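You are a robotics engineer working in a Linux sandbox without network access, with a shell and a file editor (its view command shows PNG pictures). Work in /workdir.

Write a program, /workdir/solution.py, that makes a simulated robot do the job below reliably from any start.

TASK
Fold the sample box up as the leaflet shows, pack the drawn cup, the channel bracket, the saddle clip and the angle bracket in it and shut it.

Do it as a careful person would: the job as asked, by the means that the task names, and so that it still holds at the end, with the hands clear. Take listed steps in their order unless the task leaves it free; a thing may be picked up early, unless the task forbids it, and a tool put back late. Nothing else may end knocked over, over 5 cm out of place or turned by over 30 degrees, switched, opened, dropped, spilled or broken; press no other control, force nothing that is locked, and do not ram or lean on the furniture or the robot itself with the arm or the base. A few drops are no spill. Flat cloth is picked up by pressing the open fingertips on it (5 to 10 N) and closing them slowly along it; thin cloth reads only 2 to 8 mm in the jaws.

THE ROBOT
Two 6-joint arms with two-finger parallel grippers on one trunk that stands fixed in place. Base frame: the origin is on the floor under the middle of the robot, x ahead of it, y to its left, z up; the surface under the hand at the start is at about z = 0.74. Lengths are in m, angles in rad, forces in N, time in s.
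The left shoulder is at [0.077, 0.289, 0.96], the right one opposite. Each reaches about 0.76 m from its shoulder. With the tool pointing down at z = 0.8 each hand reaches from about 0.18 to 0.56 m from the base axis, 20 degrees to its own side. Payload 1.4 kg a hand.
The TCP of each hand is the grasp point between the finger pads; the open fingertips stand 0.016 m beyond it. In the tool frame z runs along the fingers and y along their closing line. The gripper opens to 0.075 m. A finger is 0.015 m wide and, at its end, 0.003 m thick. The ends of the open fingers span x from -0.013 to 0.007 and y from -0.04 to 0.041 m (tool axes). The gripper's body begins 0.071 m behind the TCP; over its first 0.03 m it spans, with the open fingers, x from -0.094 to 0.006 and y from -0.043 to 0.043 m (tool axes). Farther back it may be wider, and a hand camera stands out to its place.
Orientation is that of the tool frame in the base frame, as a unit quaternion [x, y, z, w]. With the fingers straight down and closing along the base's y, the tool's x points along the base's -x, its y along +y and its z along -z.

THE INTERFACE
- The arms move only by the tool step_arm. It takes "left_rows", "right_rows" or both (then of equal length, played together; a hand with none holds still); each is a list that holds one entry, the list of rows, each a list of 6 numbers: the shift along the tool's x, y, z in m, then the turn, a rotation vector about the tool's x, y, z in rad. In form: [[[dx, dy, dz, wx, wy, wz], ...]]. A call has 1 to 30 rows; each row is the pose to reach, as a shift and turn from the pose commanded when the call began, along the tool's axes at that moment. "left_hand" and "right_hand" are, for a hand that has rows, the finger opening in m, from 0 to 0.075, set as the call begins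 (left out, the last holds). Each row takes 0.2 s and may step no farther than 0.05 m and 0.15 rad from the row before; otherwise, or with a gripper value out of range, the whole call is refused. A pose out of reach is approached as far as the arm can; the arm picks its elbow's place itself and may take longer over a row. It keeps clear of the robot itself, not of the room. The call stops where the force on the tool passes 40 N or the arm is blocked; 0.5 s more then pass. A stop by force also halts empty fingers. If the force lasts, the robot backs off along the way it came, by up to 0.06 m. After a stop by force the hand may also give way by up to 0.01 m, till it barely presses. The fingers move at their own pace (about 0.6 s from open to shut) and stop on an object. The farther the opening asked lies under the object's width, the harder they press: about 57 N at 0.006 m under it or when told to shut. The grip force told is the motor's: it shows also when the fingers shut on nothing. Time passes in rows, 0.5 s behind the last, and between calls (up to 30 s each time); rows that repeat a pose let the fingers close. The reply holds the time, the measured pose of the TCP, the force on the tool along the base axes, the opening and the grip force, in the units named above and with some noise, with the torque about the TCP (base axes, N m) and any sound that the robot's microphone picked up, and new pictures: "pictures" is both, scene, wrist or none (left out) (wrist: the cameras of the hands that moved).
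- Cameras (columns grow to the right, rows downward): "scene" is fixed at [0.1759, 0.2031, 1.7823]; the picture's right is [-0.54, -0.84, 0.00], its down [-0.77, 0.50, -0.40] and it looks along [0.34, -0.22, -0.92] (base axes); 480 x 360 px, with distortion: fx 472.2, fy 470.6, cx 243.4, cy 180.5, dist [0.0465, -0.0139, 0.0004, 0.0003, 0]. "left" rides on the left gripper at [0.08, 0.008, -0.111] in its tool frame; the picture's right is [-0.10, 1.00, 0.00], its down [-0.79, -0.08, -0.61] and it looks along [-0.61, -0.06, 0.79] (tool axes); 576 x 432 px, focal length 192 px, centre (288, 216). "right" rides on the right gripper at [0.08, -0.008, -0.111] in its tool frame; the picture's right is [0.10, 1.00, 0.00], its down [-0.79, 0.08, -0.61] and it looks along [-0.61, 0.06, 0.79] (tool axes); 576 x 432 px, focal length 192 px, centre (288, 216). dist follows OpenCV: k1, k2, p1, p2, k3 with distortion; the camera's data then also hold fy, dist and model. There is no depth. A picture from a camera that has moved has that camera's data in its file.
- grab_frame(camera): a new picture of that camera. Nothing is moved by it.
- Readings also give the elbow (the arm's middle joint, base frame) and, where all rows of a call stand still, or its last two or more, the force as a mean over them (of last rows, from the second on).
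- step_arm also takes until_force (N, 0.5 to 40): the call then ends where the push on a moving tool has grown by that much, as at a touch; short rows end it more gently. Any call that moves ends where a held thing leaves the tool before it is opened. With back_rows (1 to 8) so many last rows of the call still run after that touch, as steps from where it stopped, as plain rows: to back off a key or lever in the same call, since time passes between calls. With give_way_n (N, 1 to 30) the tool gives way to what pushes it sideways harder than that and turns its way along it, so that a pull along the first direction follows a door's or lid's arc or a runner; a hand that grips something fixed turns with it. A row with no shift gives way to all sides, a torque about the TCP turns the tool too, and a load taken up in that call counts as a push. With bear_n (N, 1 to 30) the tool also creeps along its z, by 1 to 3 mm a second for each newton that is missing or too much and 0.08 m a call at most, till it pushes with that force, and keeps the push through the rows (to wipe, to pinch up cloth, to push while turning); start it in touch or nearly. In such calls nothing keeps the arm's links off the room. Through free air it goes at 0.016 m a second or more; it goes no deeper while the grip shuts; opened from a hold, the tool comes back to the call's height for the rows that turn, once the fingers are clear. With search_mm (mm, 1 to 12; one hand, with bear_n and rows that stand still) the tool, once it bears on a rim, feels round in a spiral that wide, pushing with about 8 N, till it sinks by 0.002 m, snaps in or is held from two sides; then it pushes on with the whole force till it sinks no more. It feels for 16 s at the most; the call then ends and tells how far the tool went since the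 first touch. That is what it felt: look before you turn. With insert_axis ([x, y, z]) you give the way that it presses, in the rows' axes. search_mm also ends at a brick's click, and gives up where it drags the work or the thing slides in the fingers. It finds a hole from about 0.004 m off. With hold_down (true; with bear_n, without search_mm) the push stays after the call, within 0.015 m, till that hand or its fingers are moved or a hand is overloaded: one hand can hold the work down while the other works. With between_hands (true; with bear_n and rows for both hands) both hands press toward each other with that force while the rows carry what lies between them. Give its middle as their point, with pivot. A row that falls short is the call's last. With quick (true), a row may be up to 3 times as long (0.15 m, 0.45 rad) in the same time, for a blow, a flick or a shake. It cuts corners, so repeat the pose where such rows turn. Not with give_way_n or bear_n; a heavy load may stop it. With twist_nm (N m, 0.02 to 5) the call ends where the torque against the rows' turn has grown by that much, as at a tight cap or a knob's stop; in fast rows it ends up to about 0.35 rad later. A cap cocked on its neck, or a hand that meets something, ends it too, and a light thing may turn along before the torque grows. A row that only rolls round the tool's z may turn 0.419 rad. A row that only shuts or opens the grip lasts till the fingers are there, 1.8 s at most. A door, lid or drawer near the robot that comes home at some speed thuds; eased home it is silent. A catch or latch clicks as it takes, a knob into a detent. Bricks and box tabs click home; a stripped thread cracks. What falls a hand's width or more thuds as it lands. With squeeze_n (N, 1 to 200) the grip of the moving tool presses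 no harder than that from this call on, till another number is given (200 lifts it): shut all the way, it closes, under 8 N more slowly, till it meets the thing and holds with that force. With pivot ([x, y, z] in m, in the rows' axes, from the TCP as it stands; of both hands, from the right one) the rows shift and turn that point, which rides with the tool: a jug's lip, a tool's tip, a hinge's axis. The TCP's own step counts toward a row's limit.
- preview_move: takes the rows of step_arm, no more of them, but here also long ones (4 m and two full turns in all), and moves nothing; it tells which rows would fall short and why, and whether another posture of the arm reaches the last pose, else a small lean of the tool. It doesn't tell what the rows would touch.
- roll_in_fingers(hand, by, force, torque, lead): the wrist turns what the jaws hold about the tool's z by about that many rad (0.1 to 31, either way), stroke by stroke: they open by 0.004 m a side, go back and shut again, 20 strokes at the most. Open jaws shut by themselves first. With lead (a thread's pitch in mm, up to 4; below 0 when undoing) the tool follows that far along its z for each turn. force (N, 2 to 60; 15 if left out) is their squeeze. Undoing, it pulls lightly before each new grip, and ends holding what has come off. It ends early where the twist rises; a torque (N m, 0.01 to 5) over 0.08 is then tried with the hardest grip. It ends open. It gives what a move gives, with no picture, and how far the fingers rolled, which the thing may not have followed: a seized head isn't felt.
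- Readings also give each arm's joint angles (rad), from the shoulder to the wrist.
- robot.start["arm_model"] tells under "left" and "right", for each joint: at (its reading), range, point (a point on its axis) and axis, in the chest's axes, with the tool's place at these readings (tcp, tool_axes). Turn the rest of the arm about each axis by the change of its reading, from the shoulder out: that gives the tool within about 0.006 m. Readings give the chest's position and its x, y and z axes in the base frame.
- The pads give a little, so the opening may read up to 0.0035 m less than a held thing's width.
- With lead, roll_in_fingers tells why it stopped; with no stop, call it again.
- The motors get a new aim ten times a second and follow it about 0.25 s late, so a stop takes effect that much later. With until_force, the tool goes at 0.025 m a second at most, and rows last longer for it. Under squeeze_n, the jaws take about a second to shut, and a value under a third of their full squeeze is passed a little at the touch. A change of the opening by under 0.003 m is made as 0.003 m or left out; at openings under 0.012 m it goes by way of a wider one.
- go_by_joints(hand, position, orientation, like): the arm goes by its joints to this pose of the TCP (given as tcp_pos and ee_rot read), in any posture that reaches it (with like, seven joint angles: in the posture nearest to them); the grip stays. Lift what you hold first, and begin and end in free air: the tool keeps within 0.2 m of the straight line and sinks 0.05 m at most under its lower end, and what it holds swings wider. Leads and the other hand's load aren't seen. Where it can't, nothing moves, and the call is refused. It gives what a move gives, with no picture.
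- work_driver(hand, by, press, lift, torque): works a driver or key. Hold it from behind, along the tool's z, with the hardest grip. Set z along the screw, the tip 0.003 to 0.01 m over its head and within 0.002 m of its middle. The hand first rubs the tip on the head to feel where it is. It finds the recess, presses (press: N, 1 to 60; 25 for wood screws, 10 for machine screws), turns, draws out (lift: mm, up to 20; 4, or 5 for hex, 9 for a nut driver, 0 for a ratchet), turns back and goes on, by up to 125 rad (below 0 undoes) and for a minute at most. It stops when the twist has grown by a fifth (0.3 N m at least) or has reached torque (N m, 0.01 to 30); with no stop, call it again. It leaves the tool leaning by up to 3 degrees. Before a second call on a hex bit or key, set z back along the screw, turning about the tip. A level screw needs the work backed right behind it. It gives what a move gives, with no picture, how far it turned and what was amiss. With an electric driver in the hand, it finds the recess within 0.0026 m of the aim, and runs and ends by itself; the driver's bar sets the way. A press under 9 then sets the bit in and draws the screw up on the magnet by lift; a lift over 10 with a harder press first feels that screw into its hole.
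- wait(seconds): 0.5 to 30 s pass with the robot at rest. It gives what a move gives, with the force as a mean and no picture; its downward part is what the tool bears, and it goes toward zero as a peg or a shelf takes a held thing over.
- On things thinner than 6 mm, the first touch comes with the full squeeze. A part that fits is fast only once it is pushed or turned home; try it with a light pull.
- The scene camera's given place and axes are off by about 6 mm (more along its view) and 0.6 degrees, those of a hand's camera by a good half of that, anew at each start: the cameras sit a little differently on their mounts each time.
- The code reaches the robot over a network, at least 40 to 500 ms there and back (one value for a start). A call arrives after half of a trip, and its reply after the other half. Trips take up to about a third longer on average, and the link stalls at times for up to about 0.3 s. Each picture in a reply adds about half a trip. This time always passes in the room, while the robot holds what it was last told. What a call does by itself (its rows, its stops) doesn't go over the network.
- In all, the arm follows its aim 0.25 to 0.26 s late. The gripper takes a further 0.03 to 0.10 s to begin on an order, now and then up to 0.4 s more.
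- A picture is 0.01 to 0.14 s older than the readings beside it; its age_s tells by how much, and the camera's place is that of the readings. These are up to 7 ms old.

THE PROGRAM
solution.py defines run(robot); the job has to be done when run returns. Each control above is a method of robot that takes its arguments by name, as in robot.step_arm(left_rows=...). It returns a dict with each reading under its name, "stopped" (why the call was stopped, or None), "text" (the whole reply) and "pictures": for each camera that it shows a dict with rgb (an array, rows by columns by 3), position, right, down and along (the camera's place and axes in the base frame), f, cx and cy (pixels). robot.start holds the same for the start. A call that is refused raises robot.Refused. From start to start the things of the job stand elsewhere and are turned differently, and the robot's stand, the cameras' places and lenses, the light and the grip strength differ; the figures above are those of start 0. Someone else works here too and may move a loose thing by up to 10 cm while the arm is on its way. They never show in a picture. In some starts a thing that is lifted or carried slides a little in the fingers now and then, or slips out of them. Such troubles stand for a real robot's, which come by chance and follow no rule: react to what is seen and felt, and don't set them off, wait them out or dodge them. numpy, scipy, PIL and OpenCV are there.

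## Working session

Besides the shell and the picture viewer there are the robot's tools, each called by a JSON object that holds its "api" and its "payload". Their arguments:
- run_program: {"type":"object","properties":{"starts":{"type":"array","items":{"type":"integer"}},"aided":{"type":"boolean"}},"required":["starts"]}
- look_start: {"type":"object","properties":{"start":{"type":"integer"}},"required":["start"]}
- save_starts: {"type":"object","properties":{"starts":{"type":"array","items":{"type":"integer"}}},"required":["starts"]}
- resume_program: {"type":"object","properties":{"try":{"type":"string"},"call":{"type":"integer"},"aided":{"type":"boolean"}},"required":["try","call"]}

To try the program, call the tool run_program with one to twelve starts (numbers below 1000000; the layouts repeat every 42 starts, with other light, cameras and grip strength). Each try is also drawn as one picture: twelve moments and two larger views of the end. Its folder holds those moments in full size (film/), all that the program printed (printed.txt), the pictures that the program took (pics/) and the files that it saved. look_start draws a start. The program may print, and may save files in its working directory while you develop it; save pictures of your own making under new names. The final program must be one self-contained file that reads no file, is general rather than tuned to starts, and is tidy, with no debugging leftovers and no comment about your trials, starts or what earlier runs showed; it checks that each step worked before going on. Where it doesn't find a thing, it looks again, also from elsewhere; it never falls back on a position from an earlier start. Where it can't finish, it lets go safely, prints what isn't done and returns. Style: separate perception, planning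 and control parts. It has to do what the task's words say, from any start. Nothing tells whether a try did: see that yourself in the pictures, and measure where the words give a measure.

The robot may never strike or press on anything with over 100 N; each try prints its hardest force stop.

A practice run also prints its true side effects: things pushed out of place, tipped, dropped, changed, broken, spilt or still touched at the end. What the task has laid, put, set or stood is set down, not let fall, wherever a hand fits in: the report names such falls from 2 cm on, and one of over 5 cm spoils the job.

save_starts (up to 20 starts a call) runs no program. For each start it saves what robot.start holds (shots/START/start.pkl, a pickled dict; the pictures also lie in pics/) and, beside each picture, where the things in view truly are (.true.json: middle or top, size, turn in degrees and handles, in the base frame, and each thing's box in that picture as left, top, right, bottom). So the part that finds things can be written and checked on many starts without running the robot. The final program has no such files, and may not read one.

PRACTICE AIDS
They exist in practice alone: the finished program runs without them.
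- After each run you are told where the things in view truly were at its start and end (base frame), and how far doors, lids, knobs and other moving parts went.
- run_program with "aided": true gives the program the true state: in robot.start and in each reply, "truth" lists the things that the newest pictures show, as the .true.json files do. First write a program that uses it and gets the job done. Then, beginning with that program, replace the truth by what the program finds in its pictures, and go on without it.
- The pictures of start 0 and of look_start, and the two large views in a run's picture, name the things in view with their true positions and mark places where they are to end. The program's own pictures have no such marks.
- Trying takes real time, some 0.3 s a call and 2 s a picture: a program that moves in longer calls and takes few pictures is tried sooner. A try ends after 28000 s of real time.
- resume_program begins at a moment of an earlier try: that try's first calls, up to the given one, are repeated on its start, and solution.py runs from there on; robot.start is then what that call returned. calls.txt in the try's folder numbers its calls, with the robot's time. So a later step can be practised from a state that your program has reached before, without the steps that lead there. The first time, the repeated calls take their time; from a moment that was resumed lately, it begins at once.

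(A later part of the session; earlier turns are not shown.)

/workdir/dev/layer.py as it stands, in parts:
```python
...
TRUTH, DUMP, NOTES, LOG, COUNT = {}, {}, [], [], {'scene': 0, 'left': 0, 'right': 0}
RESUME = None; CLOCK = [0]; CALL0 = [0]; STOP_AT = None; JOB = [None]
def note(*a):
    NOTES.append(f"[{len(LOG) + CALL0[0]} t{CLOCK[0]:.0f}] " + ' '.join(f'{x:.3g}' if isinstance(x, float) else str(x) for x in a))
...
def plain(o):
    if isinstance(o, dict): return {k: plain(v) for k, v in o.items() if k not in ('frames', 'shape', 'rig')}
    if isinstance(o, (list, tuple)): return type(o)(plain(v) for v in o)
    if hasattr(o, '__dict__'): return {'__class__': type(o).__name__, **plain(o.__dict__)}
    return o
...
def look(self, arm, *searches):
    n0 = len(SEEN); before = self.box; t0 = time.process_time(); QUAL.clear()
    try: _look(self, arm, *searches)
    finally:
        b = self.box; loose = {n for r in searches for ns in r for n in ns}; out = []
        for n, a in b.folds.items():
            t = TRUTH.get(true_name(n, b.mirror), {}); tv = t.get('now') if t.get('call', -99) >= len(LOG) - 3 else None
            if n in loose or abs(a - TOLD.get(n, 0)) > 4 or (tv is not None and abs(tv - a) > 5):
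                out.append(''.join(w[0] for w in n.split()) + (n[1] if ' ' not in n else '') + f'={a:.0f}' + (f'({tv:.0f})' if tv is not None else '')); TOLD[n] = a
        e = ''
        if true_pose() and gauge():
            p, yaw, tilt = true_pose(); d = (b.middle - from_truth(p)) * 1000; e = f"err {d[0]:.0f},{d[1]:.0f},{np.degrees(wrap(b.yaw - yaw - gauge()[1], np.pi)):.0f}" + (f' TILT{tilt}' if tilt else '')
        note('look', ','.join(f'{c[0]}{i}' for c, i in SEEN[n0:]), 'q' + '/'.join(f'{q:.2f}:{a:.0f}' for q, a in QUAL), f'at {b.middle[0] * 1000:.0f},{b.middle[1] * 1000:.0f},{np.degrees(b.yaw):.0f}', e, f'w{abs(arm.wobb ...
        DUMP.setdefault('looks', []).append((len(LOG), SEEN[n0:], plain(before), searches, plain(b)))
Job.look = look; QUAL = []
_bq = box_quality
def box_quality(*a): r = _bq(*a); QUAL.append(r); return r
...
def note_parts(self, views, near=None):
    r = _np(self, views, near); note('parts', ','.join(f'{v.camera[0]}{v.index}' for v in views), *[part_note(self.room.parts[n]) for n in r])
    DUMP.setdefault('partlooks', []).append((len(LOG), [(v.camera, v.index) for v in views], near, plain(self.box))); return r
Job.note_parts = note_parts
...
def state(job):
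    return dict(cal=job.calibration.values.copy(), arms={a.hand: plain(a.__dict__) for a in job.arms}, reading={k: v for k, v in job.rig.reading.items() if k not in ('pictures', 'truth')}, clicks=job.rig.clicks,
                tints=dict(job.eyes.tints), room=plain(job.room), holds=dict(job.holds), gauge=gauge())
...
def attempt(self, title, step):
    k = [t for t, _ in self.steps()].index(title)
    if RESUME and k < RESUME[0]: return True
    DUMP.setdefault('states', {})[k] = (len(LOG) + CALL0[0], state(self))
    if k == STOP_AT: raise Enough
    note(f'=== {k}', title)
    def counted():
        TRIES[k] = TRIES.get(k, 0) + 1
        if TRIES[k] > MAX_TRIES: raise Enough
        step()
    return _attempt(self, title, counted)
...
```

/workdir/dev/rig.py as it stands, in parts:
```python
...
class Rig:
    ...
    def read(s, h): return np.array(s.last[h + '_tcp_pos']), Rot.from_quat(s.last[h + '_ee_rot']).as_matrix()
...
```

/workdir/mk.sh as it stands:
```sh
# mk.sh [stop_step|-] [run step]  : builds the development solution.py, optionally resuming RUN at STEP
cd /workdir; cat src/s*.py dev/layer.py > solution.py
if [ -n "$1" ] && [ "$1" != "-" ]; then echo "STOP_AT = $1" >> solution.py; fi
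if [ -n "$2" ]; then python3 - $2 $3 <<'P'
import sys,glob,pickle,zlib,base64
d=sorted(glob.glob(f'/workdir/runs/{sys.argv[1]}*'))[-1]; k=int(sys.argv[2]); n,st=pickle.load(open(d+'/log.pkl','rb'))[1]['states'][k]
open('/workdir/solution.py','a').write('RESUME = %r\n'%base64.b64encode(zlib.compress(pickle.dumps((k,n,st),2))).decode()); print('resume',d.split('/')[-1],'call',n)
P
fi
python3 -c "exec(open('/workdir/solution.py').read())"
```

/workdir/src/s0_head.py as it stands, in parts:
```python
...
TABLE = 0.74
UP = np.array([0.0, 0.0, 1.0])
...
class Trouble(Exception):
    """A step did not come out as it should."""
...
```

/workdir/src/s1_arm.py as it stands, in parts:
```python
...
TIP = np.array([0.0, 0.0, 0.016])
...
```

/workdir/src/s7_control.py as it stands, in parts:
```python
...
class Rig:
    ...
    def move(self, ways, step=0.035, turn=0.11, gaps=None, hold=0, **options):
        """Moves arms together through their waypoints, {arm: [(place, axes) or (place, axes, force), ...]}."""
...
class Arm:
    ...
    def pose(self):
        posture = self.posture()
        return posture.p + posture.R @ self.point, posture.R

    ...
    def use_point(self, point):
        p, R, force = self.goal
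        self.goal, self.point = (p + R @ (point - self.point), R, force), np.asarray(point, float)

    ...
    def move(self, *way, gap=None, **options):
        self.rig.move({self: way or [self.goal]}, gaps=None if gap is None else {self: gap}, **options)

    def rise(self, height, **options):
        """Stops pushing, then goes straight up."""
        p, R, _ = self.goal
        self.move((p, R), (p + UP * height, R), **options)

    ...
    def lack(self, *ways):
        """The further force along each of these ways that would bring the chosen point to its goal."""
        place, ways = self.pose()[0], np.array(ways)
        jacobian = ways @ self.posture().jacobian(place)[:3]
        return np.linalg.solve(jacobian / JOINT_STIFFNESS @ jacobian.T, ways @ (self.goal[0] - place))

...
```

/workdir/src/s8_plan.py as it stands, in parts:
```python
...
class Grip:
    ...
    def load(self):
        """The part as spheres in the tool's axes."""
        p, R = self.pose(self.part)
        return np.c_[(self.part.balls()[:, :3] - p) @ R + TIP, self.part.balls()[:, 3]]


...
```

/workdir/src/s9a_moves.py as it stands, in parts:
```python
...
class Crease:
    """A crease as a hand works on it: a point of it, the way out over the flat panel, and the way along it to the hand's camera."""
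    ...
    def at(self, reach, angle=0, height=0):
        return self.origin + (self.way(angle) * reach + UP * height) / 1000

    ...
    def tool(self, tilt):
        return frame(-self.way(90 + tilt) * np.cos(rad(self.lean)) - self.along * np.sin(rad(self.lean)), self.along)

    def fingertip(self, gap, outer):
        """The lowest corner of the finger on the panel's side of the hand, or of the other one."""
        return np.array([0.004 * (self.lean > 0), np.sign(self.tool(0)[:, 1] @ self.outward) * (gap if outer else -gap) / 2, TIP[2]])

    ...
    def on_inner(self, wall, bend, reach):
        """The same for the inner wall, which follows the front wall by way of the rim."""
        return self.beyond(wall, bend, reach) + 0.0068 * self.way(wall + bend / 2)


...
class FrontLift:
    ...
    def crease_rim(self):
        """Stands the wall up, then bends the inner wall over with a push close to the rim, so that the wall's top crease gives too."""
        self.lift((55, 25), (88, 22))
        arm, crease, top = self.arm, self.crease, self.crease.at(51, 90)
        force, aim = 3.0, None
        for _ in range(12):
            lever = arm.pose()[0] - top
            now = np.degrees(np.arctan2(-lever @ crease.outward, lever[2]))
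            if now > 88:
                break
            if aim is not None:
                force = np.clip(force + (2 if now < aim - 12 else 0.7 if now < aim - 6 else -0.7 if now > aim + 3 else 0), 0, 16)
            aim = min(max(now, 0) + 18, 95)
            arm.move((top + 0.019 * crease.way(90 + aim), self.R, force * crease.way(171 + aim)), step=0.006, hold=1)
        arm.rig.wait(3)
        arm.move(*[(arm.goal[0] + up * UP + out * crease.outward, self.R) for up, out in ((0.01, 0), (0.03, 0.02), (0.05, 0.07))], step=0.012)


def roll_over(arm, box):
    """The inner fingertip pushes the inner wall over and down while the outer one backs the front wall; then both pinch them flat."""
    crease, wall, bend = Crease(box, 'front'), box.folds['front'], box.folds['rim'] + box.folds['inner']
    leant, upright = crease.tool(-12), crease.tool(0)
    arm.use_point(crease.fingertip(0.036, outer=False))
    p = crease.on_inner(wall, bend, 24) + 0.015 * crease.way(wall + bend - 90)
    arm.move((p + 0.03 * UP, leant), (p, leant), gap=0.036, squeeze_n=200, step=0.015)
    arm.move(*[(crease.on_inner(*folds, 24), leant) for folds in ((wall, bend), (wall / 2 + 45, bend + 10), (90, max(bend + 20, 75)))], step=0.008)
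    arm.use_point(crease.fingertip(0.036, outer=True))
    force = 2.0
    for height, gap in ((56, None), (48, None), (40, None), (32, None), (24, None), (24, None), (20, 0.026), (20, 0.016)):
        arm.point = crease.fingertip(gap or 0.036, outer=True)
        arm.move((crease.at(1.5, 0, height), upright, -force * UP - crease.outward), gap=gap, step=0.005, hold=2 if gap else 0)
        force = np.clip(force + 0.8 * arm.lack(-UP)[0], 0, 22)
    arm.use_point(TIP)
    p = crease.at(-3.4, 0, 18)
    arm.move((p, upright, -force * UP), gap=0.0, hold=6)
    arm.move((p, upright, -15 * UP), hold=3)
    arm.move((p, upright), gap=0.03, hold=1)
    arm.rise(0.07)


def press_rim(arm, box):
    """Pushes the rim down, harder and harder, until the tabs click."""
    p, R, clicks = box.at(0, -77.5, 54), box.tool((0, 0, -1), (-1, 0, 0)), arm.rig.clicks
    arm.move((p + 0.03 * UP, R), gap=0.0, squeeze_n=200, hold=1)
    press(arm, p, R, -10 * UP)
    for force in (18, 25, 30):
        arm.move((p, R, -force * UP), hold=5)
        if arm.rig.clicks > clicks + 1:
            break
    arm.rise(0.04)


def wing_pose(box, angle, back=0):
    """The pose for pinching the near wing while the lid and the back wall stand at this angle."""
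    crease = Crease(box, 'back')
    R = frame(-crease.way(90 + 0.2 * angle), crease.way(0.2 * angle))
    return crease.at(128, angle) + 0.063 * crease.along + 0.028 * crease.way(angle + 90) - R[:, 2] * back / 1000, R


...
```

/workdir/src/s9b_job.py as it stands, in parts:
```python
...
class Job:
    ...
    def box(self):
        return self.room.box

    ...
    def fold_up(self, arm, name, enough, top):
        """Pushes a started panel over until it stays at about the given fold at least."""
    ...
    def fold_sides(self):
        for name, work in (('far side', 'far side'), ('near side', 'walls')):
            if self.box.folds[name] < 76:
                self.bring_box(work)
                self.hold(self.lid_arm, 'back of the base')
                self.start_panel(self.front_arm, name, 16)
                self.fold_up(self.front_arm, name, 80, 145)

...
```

```bash
cd /workdir; python3 - <<'P'
import re
s=open('dev/layer.py').read()
s=s.replace("""        DUMP.setdefault('looks', []).append((len(LOG), SEEN[n0:], plain(before), searches, plain(b)))
""","""        DUMP.setdefault('looks', []).append((len(LOG), SEEN[n0:], plain(before), searches, plain(b)))
        DUMP.setdefault('moments', {})[len(LOG) + CALL0[0]] = (STEP[0], state(self))
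""")
s=s.replace("""    DUMP.setdefault('partlooks', [])""","""    if STEP[0]: DUMP.setdefault('moments', {})[len(LOG) + CALL0[0]] = (STEP[0], state(self))
    DUMP.setdefault('partlooks', [])""")
s=s.replace("RESUME = None; CLOCK = [0];","RESUME = None; STEP = [0]; CLOCK = [0];")
s=s.replace("    note(f'=== {k}', title)\n","    note(f'=== {k}', title); STEP[0] = k\n")
open('dev/layer.py','w').write(s)
s=open('mk.sh').read()
s=s.replace("k=int(sys.argv[2]); n,st=pickle.load(open(d+'/log.pkl','rb'))[1]['states'][k]","D=pickle.load(open(d+'/log.pkl','rb'))[1]; k=int(sys.argv[2])\nif k<20: n,st=D['states'][k]\nelse: n=k; k,st=D['moments'][n]")
open('mk.sh','w').write(s)

s=open('src/s9a_moves.py').read()
old=s[s.index("def roll_over(arm, box):"):s.index("def press_rim(arm, box):")]
new='''def roll_over(arm, box):
    """The inner fingertip pushes the inner wall over and down while the outer one backs the front wall.

    Then both pinch the walls flat and slide down them, which draws the tabs into their slots.
    """
    crease, wall, bend = Crease(box, 'front'), box.folds['front'], box.folds['rim'] + box.folds['inner']
    upright, gap, force = crease.tool(0), 0.036, 2.0
    if bend < 75:
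        R, heights = crease.tool(-12), [56, 48, 40, 32, 24, 24]
        arm.use_point(crease.fingertip(gap, outer=False))
        way = [crease.on_inner(*folds, 24) for folds in ((wall, bend), (wall / 2 + 45, bend + 10), (88, max(bend + 20, 75)))]
        way.insert(0, way[0] + 0.015 * crease.way(wall + bend - 90))
    else:
        R, heights = crease.tool(-22), [38, 31, 24, 24]
        arm.use_point(crease.fingertip(gap, outer=True))
        way = [crease.at(51, angle) + 0.0015 * crease.way(angle - 90) - 0.008 * crease.way(68) for angle in np.linspace(wall - 8, 89, 5)]
    arm.move((way[0] + 0.03 * UP, R), (way[0], R), gap=gap, squeeze_n=200, step=0.015)
    arm.move(*[(p, R) for p in way[1:]], step=0.008)
    arm.use_point(crease.fingertip(gap, outer=True))
    for height in heights:
        arm.move((crease.at(2.5, 0, height), upright, -force * UP), step=0.005)
        force = np.clip(force + 0.8 * arm.lack(-UP)[0], 0, 14)
    if arm.pose()[0][2] > TABLE + 0.04:
        raise Trouble('the inner wall does not go down')
    for gap in (0.026, 0.016):
        arm.point = crease.fingertip(gap, outer=True)
        arm.move((crease.at(1.5, 0, 24), upright, -force * UP), gap=gap, step=0.005, hold=2)
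        force = np.clip(force + 0.8 * arm.lack(-UP)[0], 0, 14)
    arm.use_point(TIP)
    arm.move((crease.at(-3.4, 0, 24), upright, -force * UP), gap=0.0, hold=6)
    arm.move(gap=0.0, squeeze_n=12, hold=3)
    for force in (10, 15, 20, 25):
        arm.move((crease.at(-3.4, 0, 12), upright, -force * UP), step=0.005, hold=2)
        if arm.pose()[0][2] < TABLE + 0.014:
            break
    arm.move((arm.pose()[0], upright, -4 * UP), hold=1)
    arm.move(gap=0.03, squeeze_n=200, hold=2)
    arm.rise(0.07)


'''
s=s.replace(old,new)
s=s.replace("""                force = np.clip(force + (2 if now < aim - 12 else 0.7 if now < aim - 6 else -0.7 if now > aim + 3 else 0), 0, 16)
            aim = min(max(now, 0) + 18, 95)
            arm.move((top + 0.019 * crease.way(90 + aim), self.R, force * crease.way(171 + aim)), step=0.006, hold=1)
""","""                force = np.clip(force + (2 if now < aim - 12 else 0.7 if now < aim - 6 else -0.7 if now > aim + 3 else 0), 0, 11)
            aim = min(max(now, 0) + 18, 95)
            arm.move((top + 0.019 * crease.way(90 + aim), self.R, force * crease.way(min(184 + aim, 283))), step=0.006, hold=1)
""")
open('src/s9a_moves.py','w').write(s)
P
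sh mk.sh - 054 4
```

```text
resume 054_start40 call 288
```

```bash
cd /workdir; sh mk.sh 7 054 4
```

```text
resume 054_start40 call 288
```

{"api": "resume_program", "payload": {"try": "054_start40", "call": 288, "aided": true}}

```text
start 40: the program ran to its end; ended at 1044 s after 318 calls; force stops 0; side effects: sample box lid is still touched; picture: runs/055_start40/film.png
truly, at the start (base frame, m): sample box middle [0.407, -0.031, 0.741], turned -6.0 degrees; drawn cup middle [0.383, -0.358, 0.749], turned 87.0 degrees; sample box inside top [0.407, -0.029, 0.743], turned -6.0 degrees; channel bracket middle [0.32, -0.323, 0.749], turned 113.0 degrees; saddle clip middle [0.374, 0.359, 0.749], turned -81.0 degrees; angle bracket middle [0.492, 0.403, 0.749], turned 139.0 degrees; sample box left front ear middle [0.284, -0.126, 0.741], turned to -0.0 degrees (shut 90.0, open 0.0); sample box front wall middle [0.395, -0.137, 0.741], turned to -0.0 degrees (shut 90.0, open 0.0); sample box left side middle [0.295, -0.019, 0.741], turned to 0.0 degrees (shut 90.0, open 0.0); sample box wall top middle [0.392, -0.166, 0.741], turned to -0.0 degrees (shut 90.0, open 0.0); sample box inner wall middle [0.389, -0.194, 0.741], turned to -0.0 degrees (shut 90.0, open 0.0); sample box left back ear middle [0.307, 0.087, 0.741], turned to 0.0 degrees (shut 90.0, open 0.0); sample box left lid wing middle [0.328, 0.191, 0.741], turned to 0.0 degrees (shut 90.0, open 0.0); sample box right front ear middle [0.507, -0.149, 0.741], turned to -0.0 degrees (shut 90.0, open 0.0); sample box back wall middle [0.418, 0.076, 0.741], turned to -0.0 degrees (shut 90.0, open 0.0); sample box right side middle [0.518, -0.042, 0.741], turned to 0.0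 degrees (shut 90.0, open 0.0)
truly, at the end (base frame, m): sample box middle [0.379, -0.156, 0.742], turned 1.0 degrees; drawn cup middle [0.449, -0.422, 0.749], turned 88.0 degrees; saddle clip middle [0.374, 0.359, 0.749], turned -81.0 degrees; angle bracket middle [0.492, 0.403, 0.749], turned 139.0 degrees; sample box lid middle [0.374, 0.054, 0.741], turned to 0.1 degrees (shut 90.0, open 0.0); sample box back wall middle [0.377, -0.048, 0.741], turned to -0.1 degrees (shut 90.0, open 0.0); sample box lid flap middle [0.372, 0.139, 0.76], turned to 64.5 degrees (shut 90.0, open 0.0); sample box left lid wing middle [0.295, 0.055, 0.761], turned to 98.0 degrees (shut 90.0, open 0.0); sample box left back ear middle [0.319, -0.078, 0.768], turned to 87.7 degrees (shut 90.0, open 0.0); sample box right back ear middle [0.436, -0.071, 0.768], turned to 79.1 degrees (shut 90.0, open 0.0); sample box right lid wing middle [0.453, 0.059, 0.761], turned to 100.3 degrees (shut 90.0, open 0.0); sample box left side middle [0.292, -0.158, 0.767], turned to 88.7 degrees (shut 90.0, open 0.0); sample box right side middle [0.466, -0.154, 0.767], turned to 88.9 degrees (shut 90.0, open 0.0); sample box inner wall middle [0.381, -0.23, 0.769], turned to 99.0 degrees (shut 90.0, open 0.0); sample box wall top middle [0.381, -0.234, 0.793], turned to 80.1 degrees (shut 90.0, open 0.0); leaflet middle [0.764, -0.049, 0.873], turned -76.0 degrees
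truly, parts that move: sample box left front ear turns from 90 (shut) to 0 (open) degrees: -0 at the start, -17.7 to 149.2 on the way, 89.6 at the end; sample box front wall turns from 90 (shut) to 0 (open) degrees: -0 at the start, -0.3 to 91.8 on the way, 89.5 at the end; sample box left side turns from 90 (shut) to 0 (open) degrees: 0 at the start, 0 to 142.6 on the way, 88.7 at the end; sample box wall top turns from 90 (shut) to 0 (open) degrees: -0 at the start, -0.7 to 83.6 on the way, 80.1 at the end; sample box inner wall turns from 90 (shut) to 0 (open) degrees: -0 at the start, -0.1 to 111.2 on the way, 99 at the end; sample box left back ear turns from 90 (shut) to 0 (open) degrees: 0 at the start, -17.7 to 151.3 on the way, 87.7 at the end; sample box left lid wing turns from 90 (shut) to 0 (open) degrees: 0 at the start, 0 to 167.1 on the way, 98 at the end; sample box right front ear turns from 90 (shut) to 0 (open) degrees: -0 at the start, -24.9 to 141.6 on the way, 89.6 at the end
```

```bash
cd /workdir; cut -c1-220 $(ls -d runs/* | tail -1)/notes.txt
```

```text
[288 t474] === 4 roll and lock the front wall
[292 t481] look l1 q0.81:125 at 392,-52,1 err 0,-1,0 w3 ns=84(84) nfe=86(87) nbe=-4(-5) fs=88(87) ffe=81(83) fbe=-9(-10)
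[297 t489] look r1 q0.91:105 at 393,-54,0 err 1,-3,-0 w0 fr=0(0) ri=-0(-0) in=0(0)
[297 t489] stroke 22 15 -3 -> True
[306 t512] stroke 31 15 -3 -> True
[312 t531] begin
[328 t552] look r2 q0.91:108 at 393,-54,0 err 1,-3,-0 w1 fr=14(14) ri=9(1) in=10(18)
[328 t552] crease_rim
[353 t587] look r3 q0.82:129 at 392,-52,0 err 0,-1,-0 w0 fr=54(52) ri=23(32) in=22(19)
[353 t587] roll_over
[372 t616] look r4 q0.80:132 at 394,-48,1 err 3,2,0 w2 fr=84(90) ri=82(76) in=85(102) ns=88(89) nfe=84(90) ffe=81(90)
[372 t616] press_rim
[378 t624]    > heard: click, click
[382 t629] look r5 q0.89:122 at 393,-50,1 err 1,1,0 w1 fr=88(90) ri=93(81) in=90(98) ffe=84(90)
[382 t629] === 5 turn in the back ears
[386 t641] look r6 q0.80:162 at 395,-51,0 err 3,-0,-0 w1 ri=91(81) in=90(98)
[394 t654] look l2 q0.96:143 at 394,-52,1 err 2,-1,0 w1 ri=90(81) in=90(98) ns=87(89) nfe=85(91) nbe=-4(-5) ffe=85(91)
[394 t654] turn_ear near back ear
[405 t678] look l3 q0.94:148 at 391,-51,3 err 2,-1,0 w1 ri=90(82) in=90(98) ns=87(89) nbe=89(89)
[408 t685] look l4 q0.96:126 at 387,-51,2 err -1,-1,-0 w2 ri=90(82) in=90(98) fs=89(89) fbe=-10(-10)
[408 t685] turn_ear far back ear
[419 t709] look l5 q0.95:128 at 388,-53,3 err -1,-2,-0 w3 ri=90(82) in=90(98) fs=89(89) fbe=79(79)
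[419 t709] === 6 fold the wings and the flap
[423 t719] look r7 q0.92:170 at 390,-50,4 err 2,1,0 w2 ri=91(82) in=90(98)
[423 t719] slide front
[435 t733] look r8 q0.90:170 at 396,-151,-0 err 3,-0,0 w2 ri=93(80) in=90(99)
[439 t744] look l6 q0.96:124 at 392,-151,-1 err -1,-1,-0 w2 ri=93(80) in=90(99) fw=-1(0)
[439 t744] stroke 16 18 -3 -> True
[448 t764] stroke 24 18 -3 -> True
[456 t788] look l7 q0.94:157 at 392,-152,2 err 1,-1,1 w1 ri=93(80) fl=2(0) fw=15(15)
[456 t788] stroke 16 18 -3 -> True
[462 t806] stroke 24 18 -3 -> True
[473 t832] look l8 q0.96:126 at 390,-154,2 err -1,-3,0 w3 ri=93(80) fl=18(18) nw=1(0)
[473 t832] stroke 16 18 -3 -> False
[480 t851] stroke 16 18 -5
[486 t858]    > left hand out of reach, approached as far as the arm can: row 10 (row 10: the arm would meet the robot's body; short by 0.004 m and 0.017 rad) -> False
[489 t872] stroke 16 18 -2 -> True
[499 t893] stroke 24 18 -3 -> True
[512 t925] look r9 q0.74:109 at 390,-153,2 err 2,-0,1 w4 ri=93(80) in=90(99) nw=13(20) fs=93(89)
[521 t940] look l9 q0.95:121 at 386,-154,2 err -1,-2,0 w2 in=90(99) nw=23(20)
[521 t940] push_over 23 164
[549 t970] look l10 q0.95:143 at 387,-154,2 err -0,-2,0 w2 in=90(99) nw=97(98)
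[551 t973] look l11 q0.96:111 at 387,-154,2 err -0,-2,0 w1 in=90(99) fw=15(15)
[551 t973] push_over 15 164
[575 t1000] look l12 q0.95:121 at 387,-153,2 err -1,-1,0 w1 in=90(99) fs=88(89) fw=99(100)
[580 t1012] look r10 q0.86:144 at 388,-149,2 err 1,3,-0 w1 in=90(99)
[585 t1020] look l13 q0.91:130 at 390,-153,2 err 2,-1,0 w1 in=90(99) fl=11(18)
[585 t1020] push_over 12 113
[606 t1044] look l14 q0.95:110 at 389,-153,2 err 1,-2,0 w0 in=90(99) fl=65(64)
[606 t1044] cpu 20
```

```bash
cd /workdir; python3 - <<'P'
s=open('src/s9b_job.py').read()
s=s.replace("""        for name, work in (('far side', 'far side'), ('near side', 'walls')):""","""        for name, work, top in (('far side', 'far side', 151), ('near side', 'walls', 145)):""")
s=s.replace("self.fold_up(self.front_arm, name, 80, 145)","self.fold_up(self.front_arm, name, 80, top)")
open('src/s9b_job.py','w').write(s)
P
sh mk.sh
```

```text
(no output)
```

{"api": "run_program", "payload": {"starts": [40,0,13,21,26,8], "aided": true}}

```text
start 40: the program ran to its end; ended at 1107 s after 730 calls; force stops 0; side effects: none; picture: runs/056_start40/film.png
truly, at the start (base frame, m): sample box middle [0.407, -0.031, 0.741], turned -6.0 degrees; drawn cup middle [0.383, -0.358, 0.749], turned 87.0 degrees; sample box inside top [0.407, -0.029, 0.743], turned -6.0 degrees; channel bracket middle [0.32, -0.323, 0.749], turned 113.0 degrees; saddle clip middle [0.374, 0.359, 0.749], turned -81.0 degrees; angle bracket middle [0.492, 0.403, 0.749], turned 139.0 degrees; sample box left front ear middle [0.284, -0.126, 0.741], turned to -0.0 degrees (shut 90.0, open 0.0); sample box front wall middle [0.395, -0.137, 0.741], turned to -0.0 degrees (shut 90.0, open 0.0); sample box left side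 middle [0.295, -0.019, 0.741], turned to 0.0 degrees (shut 90.0, open 0.0); sample box wall top middle [0.392, -0.166, 0.741], turned to -0.0 degrees (shut 90.0, open 0.0); sample box inner wall middle [0.389, -0.194, 0.741], turned to -0.0 degrees (shut 90.0, open 0.0); sample box left back ear middle [0.307, 0.087, 0.741], turned to 0.0 degrees (shut 90.0, open 0.0); sample box left lid wing middle [0.328, 0.191, 0.741], turned to 0.0 degrees (shut 90.0, open 0.0); sample box right front ear middle [0.507, -0.149, 0.741], turned to -0.0 degrees (shut 90.0, open 0.0); sample box back wall middle [0.418, 0.076, 0.741], turned to -0.0 degrees (shut 90.0, open 0.0); sample box right side middle [0.518, -0.042, 0.741], turned to 0.0 degrees (shut 90.0, open 0.0)
truly, at the end (base frame, m): sample box middle [0.379, -0.056, 0.741], turned 0.0 degrees; drawn cup middle [0.448, -0.42, 0.749], turned 88.0 degrees; sample box inside top [0.379, -0.054, 0.743], turned 0.0 degrees; channel bracket middle [0.347, -0.457, 0.749], turned 113.0 degrees; saddle clip middle [0.374, 0.359, 0.749], turned -81.0 degrees; angle bracket middle [0.492, 0.403, 0.749], turned 139.0 degrees; sample box lid flap middle [0.381, 0.251, 0.742], turned to 0.0 degrees (shut 90.0, open 0.0); sample box inner wall middle [0.378, -0.191, 0.804], turned to 12.8 degrees (shut 90.0, open 0.0); sample box wall top middle [0.378, -0.176, 0.78], turned to 0.5 degrees (shut 90.0, open 0.0); sample box left lid wing middle [0.278, 0.157, 0.742], turned to 0.1 degrees (shut 90.0, open 0.0); sample box left front ear middle [0.309, -0.135, 0.776], turned to 87.4 degrees (shut 90.0, open 0.0); sample box front wall middle [0.378, -0.155, 0.76], turned to 45.5 degrees (shut 90.0, open 0.0); sample box lid middle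 [0.38, 0.153, 0.742], turned to -0.1 degrees (shut 90.0, open 0.0); sample box right front ear middle [0.445, -0.137, 0.775], turned to 85.3 degrees (shut 90.0, open 0.0); sample box right lid wing middle [0.482, 0.156, 0.742], turned to 0.1 degrees (shut 90.0, open 0.0); sample box left back ear middle [0.282, 0.052, 0.764], turned to -2.7 degrees (shut 90.0, open 0.0)
truly, parts that move: sample box left front ear turns from 90 (shut) to 0 (open) degrees: -0 at the start, -16.3 to 149.4 on the way, 87.4 at the end; sample box front wall turns from 90 (shut) to 0 (open) degrees: -0 at the start, -0.3 to 100.3 on the way, 45.5 at the end; sample box left side turns from 90 (shut) to 0 (open) degrees: 0 at the start, 0 to 142.2 on the way, 67.3 at the end; sample box wall top turns from 90 (shut) to 0 (open) degrees: -0 at the start, -0.1 to 14.5 on the way, 0.5 at the end; sample box inner wall turns from 90 (shut) to 0 (open) degrees: -0 at the start, -0 to 28.2 on the way, 12.8 at the end; sample box left back ear turns from 90 (shut) to 0 (open) degrees: 0 at the start, -16.3 to 0.4 on the way, -2.7 at the end; sample box left lid wing turns from 90 (shut) to 0 (open) degrees: 0 at the start, 0 to 0.2 on the way, 0.1 at the end; sample box right front ear turns from 90 (shut) to 0 (open) degrees: -0 at the start, -0 to 145.5 on the way, 85.3 at the end
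Trying to fold up the sides: stopped in row 1 (right hand): the arm was blocked; the commanded pose is now the measured one
Trying to roll and lock the front wall: the front wall does not lock
Trying to roll and lock the front wall: the front wall does not lock

start 0: the program ran to its end; ended at 847 s after 460 calls; force stops 0; side effects: none; picture: runs/056_start0/film.png
truly, at the start (base frame, m): sample box middle [0.474, -0.088, 0.741], turned 23.0 degrees; drawn cup middle [0.479, -0.415, 0.749], turned -137.0 degrees; sample box inside top [0.474, -0.086, 0.743], turned 23.0 degrees; channel bracket middle [0.3, -0.337, 0.749], turned 178.0 degrees; saddle clip middle [0.436, 0.286, 0.749], turned -151.0 degrees; angle bracket middle [0.644, 0.26, 0.749], turned -145.0 degrees; sample box left lid wing middle [0.297, 0.068, 0.741], turned to 0.0 degrees (shut 90.0, open 0.0); sample box lid middle [0.392, 0.105, 0.741], turned to 0.0 degrees (shut 90.0, open 0.0); sample box lid flap middle [0.354, 0.195, 0.741], turned to 0.0 degrees (shut 90.0, open 0.0); sample box left back ear middle [0.329, -0.033, 0.741], turned to 0.0 degrees (shut 90.0, open 0.0); sample box back wall middle [0.432, 0.011, 0.741], turned to -0.0 degrees (shut 90.0, open 0.0); sample box left side middle [0.371, -0.132, 0.741], turned to 0.0 degrees (shut 90.0, open 0.0); sample box right lid wing middle [0.484, 0.148, 0.741], turned to 0.0 degrees (shut 90.0, open 0.0); sample box left front ear middle [0.413, -0.23, 0.741], turned to -0.0 degrees (shut 90.0, open 0.0); sample box right back ear middle [0.535, 0.055, 0.741], turned to 0.0 degrees (shut 90.0, open 0.0); sample box front wall middle [0.516, -0.186, 0.741], turned to -0.0 degrees (shut 90.0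, open 0.0)
truly, at the end (base frame, m): sample box middle [0.383, -0.044, 0.741], turned -2.0 degrees; drawn cup middle [0.479, -0.415, 0.749], turned -137.0 degrees; sample box inside top [0.383, -0.042, 0.743], turned -2.0 degrees; channel bracket middle [0.342, -0.424, 0.749], turned 165.0 degrees; saddle clip middle [0.448, 0.394, 0.749], turned -151.0 degrees; angle bracket middle [0.348, 0.388, 0.749], turned -144.0 degrees; sample box lid flap middle [0.395, 0.263, 0.742], turned to 0.1 degrees (shut 90.0, open 0.0); sample box inner wall middle [0.378, -0.172, 0.788], turned to 24.5 degrees (shut 90.0, open 0.0); sample box left lid wing middle [0.29, 0.172, 0.742], turned to 0.1 degrees (shut 90.0, open 0.0); sample box wall top middle [0.378, -0.175, 0.76], turned to 57.2 degrees (shut 90.0, open 0.0); sample box lid middle [0.391, 0.165, 0.741], turned to 0.0 degrees (shut 90.0, open 0.0); sample box front wall middle [0.379, -0.15, 0.749], turned to 17.0 degrees (shut 90.0, open 0.0); sample box left front ear middle [0.32, -0.121, 0.77], turned to 87.5 degrees (shut 90.0, open 0.0); sample box right lid wing middle [0.493, 0.165, 0.742], turned to 0.3 degrees (shut 90.0, open 0.0); sample box right front ear middle [0.44, -0.126, 0.769], turned to 86.1 degrees (shut 90.0, open 0.0); sample box left back ear middle [0.296, 0.066, 0.767], turned to -5.6 degrees (shut 90.0, open 0.0)
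truly, parts that move: sample box left lid wing turns from 90 (shut) to 0 (open) degrees: 0 at the start, 0 to 0.3 on the way, 0.1 at the end; sample box lid turns from 90 (shut) to 0 (open) degrees: 0 at the start, -0.4 to 0.1 on the way, 0 at the end; sample box lid flap turns from 90 (shut) to 0 (open) degrees: 0 at the start, 0 to 0.3 on the way, 0.1 at the end; sample box left back ear turns from 90 (shut) to 0 (open) degrees: 0 at the start, -18.3 to 0.2 on the way, -5.6 at the end; sample box back wall turns from 90 (shut) to 0 (open) degrees: -0 at the start, -0.1 to 0.4 on the way, -0 at the end; sample box left side turns from 90 (shut) to 0 (open) degrees: 0 at the start, 0 to 142.9 on the way, 84.5 at the end; sample box right lid wing turns from 90 (shut) to 0 (open) degrees: 0 at the start, 0 to 0.4 on the way, 0.3 at the end; sample box left front ear turns from 90 (shut) to 0 (open) degrees: -0 at the start, -18.3 to 149.5 on the way, 87.5 at the end
Trying to fold up the sides: the finger slips off the edge of the card
Trying to roll and lock the front wall: stopped in row 3 (right hand): the held thing left the tool; the commanded pose is now the measured one
Trying to roll and lock the front wall: stopped in row 3 (right hand): the held thing left the tool; the commanded pose is now the measured one

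start 13: the program ran to its end; ended at 805 s after 410 calls; force stops 0; side effects: none; picture: runs/056_start13/film.png
truly, at the start (base frame, m): sample box middle [0.506, 0.025, 0.741], turned 133.0 degrees; drawn cup middle [0.427, -0.311, 0.749], turned -153.0 degrees; sample box inside top [0.505, 0.023, 0.743], turned 133.0 degrees; channel bracket middle [0.599, -0.311, 0.749], turned -137.0 degrees; saddle clip middle [0.401, 0.219, 0.749], turned 162.0 degrees; angle bracket middle [0.516, 0.359, 0.749], turned 76.0 degrees; sample box right back ear middle [0.351, 0.033, 0.741], turned to 0.0 degrees (shut 90.0, open 0.0); sample box right side middle [0.429, 0.106, 0.741], turned to 0.0 degrees (shut 90.0, open 0.0); sample box right lid wing middle [0.281, -0.046, 0.741], turned to 0.0 degrees (shut 90.0, open 0.0); sample box right front ear middle [0.508, 0.18, 0.741], turned to -0.0 degrees (shut 90.0, open 0.0); sample box back wall middle [0.428, -0.049, 0.741], turned to -0.0 degrees (shut 90.0, open 0.0); sample box lid flap middle [0.282, -0.185, 0.741], turned to 0.0 degrees (shut 90.0, open 0.0); sample box lid middle [0.353, -0.118, 0.741], turned to -0.0 degrees (shut 90.0, open 0.0); sample box front wall middle [0.584, 0.098, 0.741], turned to -0.0 degrees (shut 90.0, open 0.0); sample box left lid wing middle [0.42, -0.195, 0.741], turned to 0.0 degrees (shut 90.0, open 0.0); sample box wall top middle [0.605, 0.118, 0.741], turned to -0.0 degrees (shut 90.0, open 0.0)
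truly, at the end (base frame, m): sample box middle [0.386, 0.052, 0.741], turned -178.0 degrees; drawn cup middle [0.436, -0.391, 0.749], turned -153.0 degrees; sample box inside top [0.386, 0.051, 0.743], turned -178.0 degrees; channel bracket middle [0.436, -0.49, 0.749], turned -136.0 degrees; saddle clip middle [0.395, 0.425, 0.749], turned 162.0 degrees; angle bracket middle [0.516, 0.359, 0.749], turned 76.0 degrees; sample box lid flap middle [0.396, -0.254, 0.742], turned to 0.2 degrees (shut 90.0, open 0.0); sample box right lid wing middle [0.291, -0.163, 0.742], turned to 0.2 degrees (shut 90.0, open 0.0); sample box wall top middle [0.382, 0.164, 0.785], turned to 54.2 degrees (shut 90.0, open 0.0); sample box lid middle [0.393, -0.157, 0.742], turned to -0.1 degrees (shut 90.0, open 0.0); sample box inner wall middle [0.383, 0.14, 0.798], turned to 50.8 degrees (shut 90.0, open 0.0); sample box front wall middle [0.382, 0.15, 0.762], turned to 52.1 degrees (shut 90.0, open 0.0); sample box right front ear middle [0.323, 0.13, 0.77], turned to 86.8 degrees (shut 90.0, open 0.0); sample box left lid wing middle [0.494, -0.157, 0.742], turned to 0.2 degrees (shut 90.0, open 0.0); sample box left front ear middle [0.442, 0.136, 0.769], turned to 84.2 degrees (shut 90.0, open 0.0); sample box right back ear middle [0.3, -0.057, 0.767], turned to -0.8 degrees (shut 90.0, open 0.0)
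truly, parts that move: sample box right back ear turns from 90 (shut) to 0 (open) degrees: 0 at the start, -14.4 to 0.3 on the way, -0.8 at the end; sample box right side turns from 90 (shut) to 0 (open) degrees: 0 at the start, 0 to 141.5 on the way, 83.9 at the end; sample box right lid wing turns from 90 (shut) to 0 (open) degrees: 0 at the start, 0 to 0.4 on the way, 0.2 at the end; sample box right front ear turns from 90 (shut) to 0 (open) degrees: -0 at the start, -14.4 to 149.1 on the way, 86.8 at the end; sample box back wall turns from 90 (shut) to 0 (open) degrees: -0 at the start, -0.1 to 0.4 on the way, 0 at the end; sample box lid flap turns from 90 (shut) to 0 (open) degrees: 0 at the start, 0 to 0.3 on the way, 0.2 at the end; sample box lid turns from 90 (shut) to 0 (open) degrees: -0 at the start, -0.4 to 0.1 on the way, -0.1 at the end; sample box front wall turns from 90 (shut) to 0 (open) degrees: -0 at the start, -0.3 to 91.7 on the way, 52.1 at the end
Trying to fold up the sides: stopped in row 18 (left hand): the arm was blocked; the commanded pose is now the measured one
Trying to roll and lock the front wall: the inner wall does not go down
Trying to roll and lock the front wall: the inner wall does not go down

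start 21: the program ran to its end; ended at 236 s after 105 calls; force stops 0; side effects: none; picture: runs/056_start21/film.png
truly, at the start (base frame, m): sample box middle [0.318, -0.004, 0.741], turned 14.0 degrees; drawn cup middle [0.397, -0.306, 0.749], turned -85.0 degrees; sample box inside top [0.318, -0.002, 0.743], turned 14.0 degrees; channel bracket middle [0.307, -0.263, 0.749], turned -3.0 degrees; saddle clip middle [0.276, 0.425, 0.749], turned 88.0 degrees; angle bracket middle [0.195, 0.457, 0.749], turned 139.0 degrees; sample box left side middle [0.209, -0.031, 0.741], turned to 0.0 degrees (shut 90.0, open 0.0); sample box front wall middle [0.344, -0.108, 0.741], turned to -0.0 degrees (shut 90.0, open 0.0); sample box left front ear middle [0.236, -0.135, 0.741], turned to -0.0 degrees (shut 90.0, open 0.0); sample box wall top middle [0.352, -0.136, 0.741], turned to -0.0 degrees (shut 90.0, open 0.0); sample box inner wall middle [0.359, -0.163, 0.741], turned to -0.0 degrees (shut 90.0, open 0.0); sample box back wall middle [0.291, 0.1, 0.741], turned to -0.0 degrees (shut 90.0, open 0.0); sample box left back ear middle [0.183, 0.072, 0.741], turned to 0.0 degrees (shut 90.0, open 0.0); sample box right side middle [0.427, 0.024, 0.741], turned to 0.0 degrees (shut 90.0, open 0.0); sample box right front ear middle [0.453, -0.08, 0.741], turned to -0.0 degrees (shut 90.0, open 0.0); sample box lid middle [0.266, 0.199, 0.741], turned to 0.0 degrees (shut 90.0, open 0.0)
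truly, at the end (base frame, m): sample box middle [0.318, -0.004, 0.741], turned 14.0 degrees; drawn cup middle [0.433, -0.401, 0.749], turned -85.0 degrees; sample box inside top [0.318, -0.002, 0.743], turned 14.0 degrees; channel bracket middle [0.311, -0.405, 0.749], turned -3.0 degrees; saddle clip middle [0.276, 0.425, 0.749], turned 88.0 degrees; angle bracket middle [0.195, 0.457, 0.749], turned 139.0 degrees; sample box lid flap middle [0.242, 0.294, 0.741], turned to 0.0 degrees (shut 90.0, open 0.0); sample box right lid wing middle [0.364, 0.227, 0.741], turned to 0.0 degrees (shut 90.0, open 0.0); sample box lid middle [0.266, 0.199, 0.741], turned to 0.0 degrees (shut 90.0, open 0.0); sample box inner wall middle [0.359, -0.163, 0.741], turned to -0.0 degrees (shut 90.0, open 0.0); sample box wall top middle [0.352, -0.136, 0.741], turned to -0.0 degrees (shut 90.0, open 0.0); sample box left lid wing middle [0.167, 0.177, 0.741], turned to 0.0 degrees (shut 90.0, open 0.0); sample box left front ear middle [0.236, -0.135, 0.741], turned to -0.0 degrees (shut 90.0, open 0.0); sample box front wall middle [0.344, -0.108, 0.741], turned to -0.0 degrees (shut 90.0, open 0.0); sample box right back ear middle [0.4, 0.128, 0.741], turned to 0.0 degrees (shut 90.0, open 0.0); sample box back wall middle [0.291, 0.1, 0.741], turned to -0.0 degrees (shut 90.0, open 0.0)
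truly, parts that move: sample box left side turns from 90 (shut) to 0 (open) degrees: 0 at the start, 0 to 0 on the way, 0 at the end; sample box front wall turns from 90 (shut) to 0 (open) degrees: -0 at the start, -0 to -0 on the way, -0 at the end; sample box left front ear turns from 90 (shut) to 0 (open) degrees: -0 at the start, -0 to -0 on the way, -0 at the end; sample box wall top turns from 90 (shut) to 0 (open) degrees: -0 at the start, -0 to -0 on the way, -0 at the end; sample box inner wall turns from 90 (shut) to 0 (open) degrees: -0 at the start, -0 to -0 on the way, -0 at the end; sample box back wall turns from 90 (shut) to 0 (open) degrees: -0 at the start, -0 to -0 on the way, -0 at the end; sample box left back ear turns from 90 (shut) to 0 (open) degrees: 0 at the start, 0 to 0 on the way, 0 at the end; sample box right side turns from 90 (shut) to 0 (open) degrees: 0 at the start, 0 to 0 on the way, 0 at the end
Trying to make room: a part cannot be moved aside
Trying to make room: a part cannot be moved aside

start 26: the program ran to its end; ended at 239 s after 125 calls; force stops 0; side effects: none; picture: runs/056_start26/film.png
truly, at the start (base frame, m): sample box middle [0.497, -0.02, 0.741], turned -5.0 degrees; drawn cup middle [0.75, -0.249, 0.749], turned 161.0 degrees; sample box inside top [0.497, -0.018, 0.743], turned -5.0 degrees; channel bracket middle [0.559, -0.299, 0.749], turned -158.0 degrees; saddle clip middle [0.648, 0.365, 0.749], turned 42.0 degrees; angle bracket middle [0.416, 0.321, 0.749], turned 168.0 degrees; sample box lid flap middle [0.522, 0.286, 0.741], turned to 0.0 degrees (shut 90.0, open 0.0); sample box left lid wing middle [0.413, 0.2, 0.741], turned to 0.0 degrees (shut 90.0, open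 0.0); sample box inner wall middle [0.484, -0.184, 0.741], turned to -0.0 degrees (shut 90.0, open 0.0); sample box lid middle [0.514, 0.188, 0.741], turned to 0.0 degrees (shut 90.0, open 0.0)
truly, at the end (base frame, m): sample box middle [0.497, -0.02, 0.741], turned -5.0 degrees; drawn cup middle [0.75, -0.249, 0.749], turned 161.0 degrees; sample box inside top [0.497, -0.018, 0.743], turned -5.0 degrees; channel bracket middle [0.443, -0.424, 0.749], turned -174.0 degrees; saddle clip middle [0.426, 0.492, 0.749], turned 43.0 degrees; angle bracket middle [0.442, 0.394, 0.749], turned 167.0 degrees; sample box left lid wing middle [0.413, 0.2, 0.741], turned to 0.0 degrees (shut 90.0, open 0.0); sample box lid flap middle [0.522, 0.286, 0.741], turned to 0.0 degrees (shut 90.0, open 0.0); sample box inner wall middle [0.484, -0.184, 0.741], turned to -0.0 degrees (shut 90.0, open 0.0); sample box lid middle [0.514, 0.188, 0.741], turned to 0.0 degrees (shut 90.0, open 0.0); sample box left front ear middle [0.377, -0.118, 0.741], turned to -0.0 degrees (shut 90.0, open 0.0); sample box wall top middle [0.486, -0.156, 0.741], turned to -0.0 degrees (shut 90.0, open 0.0); sample box left back ear middle [0.394, 0.095, 0.741], turned to 0.0 degrees (shut 90.0, open 0.0); sample box front wall middle [0.488, -0.127, 0.741], turned to -0.0 degrees (shut 90.0, open 0.0); sample box back wall middle [0.506, 0.087, 0.741], turned to -0.0 degrees (shut 90.0, open 0.0); sample box right lid wing middle [0.616, 0.183, 0.741], turned to 0.0 degrees (shut 90.0, open 0.0)
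truly, parts that move: sample box lid flap turns from 90 (shut) to 0 (open) degrees: 0 at the start, 0 to 0 on the way, 0 at the end; sample box left lid wing turns from 90 (shut) to 0 (open) degrees: 0 at the start, 0 to 0 on the way, 0 at the end; sample box inner wall turns from 90 (shut) to 0 (open) degrees: -0 at the start, -0 to -0 on the way, -0 at the end; sample box lid turns from 90 (shut) to 0 (open) degrees: 0 at the start, 0 to 0 on the way, 0 at the end; sample box left back ear turns from 90 (shut) to 0 (open) degrees: 0 at the start, 0 to 0 on the way, 0 at the end; sample box back wall turns from 90 (shut) to 0 (open) degrees: -0 at the start, -0 to -0 on the way, -0 at the end; sample box right lid wing turns from 90 (shut) to 0 (open) degrees: 0 at the start, 0 to 0 on the way, 0 at the end; sample box left front ear turns from 90 (shut) to 0 (open) degrees: -0 at the start, -0 to -0 on the way, -0 at the end
Trying to make room: a part cannot be moved aside
Trying to make room: a part cannot be moved aside

start 8: the program ran to its end; ended at 996 s after 488 calls; force stops 0; side effects: none; picture: runs/056_start8/film.png
truly, at the start (base frame, m): sample box middle [0.418, -0.041, 0.741], turned 167.0 degrees; drawn cup middle [0.557, -0.312, 0.749], turned 65.0 degrees; sample box inside top [0.418, -0.042, 0.743], turned 167.0 degrees; channel bracket middle [0.703, -0.278, 0.749], turned 11.0 degrees; saddle clip middle [0.514, 0.25, 0.749], turned -132.0 degrees; angle bracket middle [0.422, 0.339, 0.749], turned -130.0 degrees; sample box right front ear middle [0.333, 0.089, 0.741], turned to -0.0 degrees (shut 90.0, open 0.0); sample box right side middle [0.309, -0.016, 0.741], turned to 0.0 degrees (shut 90.0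, open 0.0); sample box wall top middle [0.448, 0.092, 0.741], turned to -0.0 degrees (shut 90.0, open 0.0); sample box front wall middle [0.442, 0.064, 0.741], turned to -0.0 degrees (shut 90.0, open 0.0); sample box inner wall middle [0.455, 0.12, 0.741], turned to -0.0 degrees (shut 90.0, open 0.0); sample box lid flap middle [0.351, -0.34, 0.741], turned to 0.0 degrees (shut 90.0, open 0.0); sample box right back ear middle [0.286, -0.12, 0.741], turned to 0.0 degrees (shut 90.0, open 0.0); sample box left front ear middle [0.551, 0.039, 0.741], turned to -0.0 degrees (shut 90.0, open 0.0); sample box back wall middle [0.395, -0.145, 0.741], turned to -0.0 degrees (shut 90.0, open 0.0); sample box left side middle [0.528, -0.066, 0.741], turned to 0.0 degrees (shut 90.0, open 0.0)
truly, at the end (base frame, m): sample box middle [0.378, 0.054, 0.741], turned -178.0 degrees; drawn cup middle [0.3, -0.501, 0.749], turned 25.0 degrees; sample box inside top [0.378, 0.052, 0.743], turned -178.0 degrees; channel bracket middle [0.346, -0.514, 0.749], turned 12.0 degrees; saddle clip middle [0.359, 0.412, 0.749], turned -132.0 degrees; angle bracket middle [0.465, 0.414, 0.749], turned -129.0 degrees; sample box lid flap middle [0.389, -0.253, 0.742], turned to 0.1 degrees (shut 90.0, open 0.0); sample box wall top middle [0.374, 0.165, 0.785], turned to 56.7 degrees (shut 90.0, open 0.0); sample box inner wall middle [0.374, 0.147, 0.806], turned to 25.3 degrees (shut 90.0, open 0.0); sample box right lid wing middle [0.284, -0.163, 0.742], turned to 0.3 degrees (shut 90.0, open 0.0); sample box front wall middle [0.374, 0.151, 0.762], turned to 52.1 degrees (shut 90.0, open 0.0); sample box right front ear middle [0.315, 0.131, 0.77], turned to 87.4 degrees (shut 90.0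, open 0.0); sample box lid middle [0.385, -0.156, 0.742], turned to -0.0 degrees (shut 90.0, open 0.0); sample box left front ear middle [0.433, 0.136, 0.768], turned to 85.1 degrees (shut 90.0, open 0.0); sample box left lid wing middle [0.487, -0.155, 0.742], turned to 0.1 degrees (shut 90.0, open 0.0); sample box right back ear middle [0.292, -0.056, 0.767], turned to -0.7 degrees (shut 90.0, open 0.0)
truly, parts that move: sample box right front ear turns from 90 (shut) to 0 (open) degrees: -0 at the start, -13.4 to 148.8 on the way, 87.4 at the end; sample box right side turns from 90 (shut) to 0 (open) degrees: 0 at the start, 0 to 141 on the way, 83.7 at the end; sample box wall top turns from 90 (shut) to 0 (open) degrees: -0 at the start, -0.2 to 98.2 on the way, 56.7 at the end; sample box front wall turns from 90 (shut) to 0 (open) degrees: -0 at the start, -0.3 to 92 on the way, 52.1 at the end; sample box inner wall turns from 90 (shut) to 0 (open) degrees: -0 at the start, -0.9 to 52.9 on the way, 25.3 at the end; sample box lid flap turns from 90 (shut) to 0 (open) degrees: 0 at the start, 0 to 0.2 on the way, 0.1 at the end; sample box right back ear turns from 90 (shut) to 0 (open) degrees: 0 at the start, -13.3 to 0.3 on the way, -0.7 at the end; sample box left front ear turns from 90 (shut) to 0 (open) degrees: -0 at the start, -26.4 to 142.9 on the way, 85.1 at the end
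Trying to fold up the sides: stopped in row 18 (left hand): the arm was blocked (hand on something outside); the commanded pose is now the measured one
Trying to roll and lock the front wall: stopped in row 3 (left hand): the held thing left the tool; the commanded pose is now the measured one
Trying to roll and lock the front wall: the inner wall does not go down
```

```bash
cd /workdir; for d in runs/056*; do echo "#### $d"; grep -E "===|PRINT|Traceback|Error|stopped|cpu" $d/notes.txt | cut -c1-170; done
```

```text
#### runs/056_start0
[0 t0] === 0 find the blank and the parts
[46 t89] === 1 make room
[114 t200] === 2 fold up the sides
[220 t411] PRINT Trying to fold up the sides: the finger slips off the edge of the card
[284 t526] === 3 turn in the front ears
[312 t592] === 4 roll and lock the front wall
[427 t787]    > stopped in row 3 (right hand): the held thing left the tool; the commanded pose is now the measured one
[427 t787] PRINT Trying to roll and lock the front wall: stopped in row 3 (right hand): the held thing left the tool; the commanded pose is now the measured one
[452 t831]    > stopped in row 3 (right hand): the held thing left the tool; the commanded pose is now the measured one
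[452 t831] PRINT Trying to roll and lock the front wall: stopped in row 3 (right hand): the held thing left the tool; the commanded pose is now the measured one
[460 t846] cpu 55
#### runs/056_start13
[0 t0] === 0 find the blank and the parts
[46 t92] === 1 make room
[101 t199] === 2 fold up the sides
[160 t336]    > stopped in row 18 (left hand): the arm was blocked; the commanded pose is now the measured one
[160 t336] PRINT Trying to fold up the sides: stopped in row 18 (left hand): the arm was blocked; the commanded pose is now the measured one
[264 t506] === 3 turn in the front ears
[292 t576] === 4 roll and lock the front wall
[384 t746] PRINT Trying to roll and lock the front wall: the inner wall does not go down
[404 t788] PRINT Trying to roll and lock the front wall: the inner wall does not go down
[410 t805] cpu 57
#### runs/056_start21
[0 t0] === 0 find the blank and the parts
[46 t107] === 1 make room
[89 t199] PRINT Trying to make room: a part cannot be moved aside
[99 t222] PRINT Trying to make room: a part cannot be moved aside
[105 t236] cpu 34
#### runs/056_start26
[0 t0] === 0 find the blank and the parts
[46 t90] === 1 make room
[113 t217] PRINT Trying to make room: a part cannot be moved aside
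[119 t230] PRINT Trying to make room: a part cannot be moved aside
[125 t239] cpu 35
#### runs/056_start40
[0 t0] === 0 find the blank and the parts
[46 t87] === 1 make room
[86 t150] === 2 fold up the sides
[176 t281]    > stopped in row 1 (right hand): the arm was blocked; the commanded pose is now the measured one
[176 t281] PRINT Trying to fold up the sides: stopped in row 1 (right hand): the arm was blocked; the commanded pose is now the measured one
[265 t424] === 3 turn in the front ears
[293 t488] === 4 roll and lock the front wall
[519 t818] PRINT Trying to roll and lock the front wall: the front wall does not lock
[724 t1093] PRINT Trying to roll and lock the front wall: the front wall does not lock
[730 t1107] cpu 83
#### runs/056_start8
[0 t0] === 0 find the blank and the parts
[46 t101] === 1 make room
[155 t309] === 2 fold up the sides
[193 t407]    > stopped in row 18 (left hand): the arm was blocked (hand on something outside); the commanded pose is now the measured one
[193 t407] PRINT Trying to fold up the sides: stopped in row 18 (left hand): the arm was blocked (hand on something outside); the commanded pose is now the measured one
[342 t674] === 3 turn in the front ears
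[370 t749] === 4 roll and lock the front wall
[458 t930]    > stopped in row 3 (left hand): the held thing left the tool; the commanded pose is now the measured one
[458 t930] PRINT Trying to roll and lock the front wall: stopped in row 3 (left hand): the held thing left the tool; the commanded pose is now the measured one
[482 t978] PRINT Trying to roll and lock the front wall: the inner wall does not go down
[488 t996] cpu 62
```

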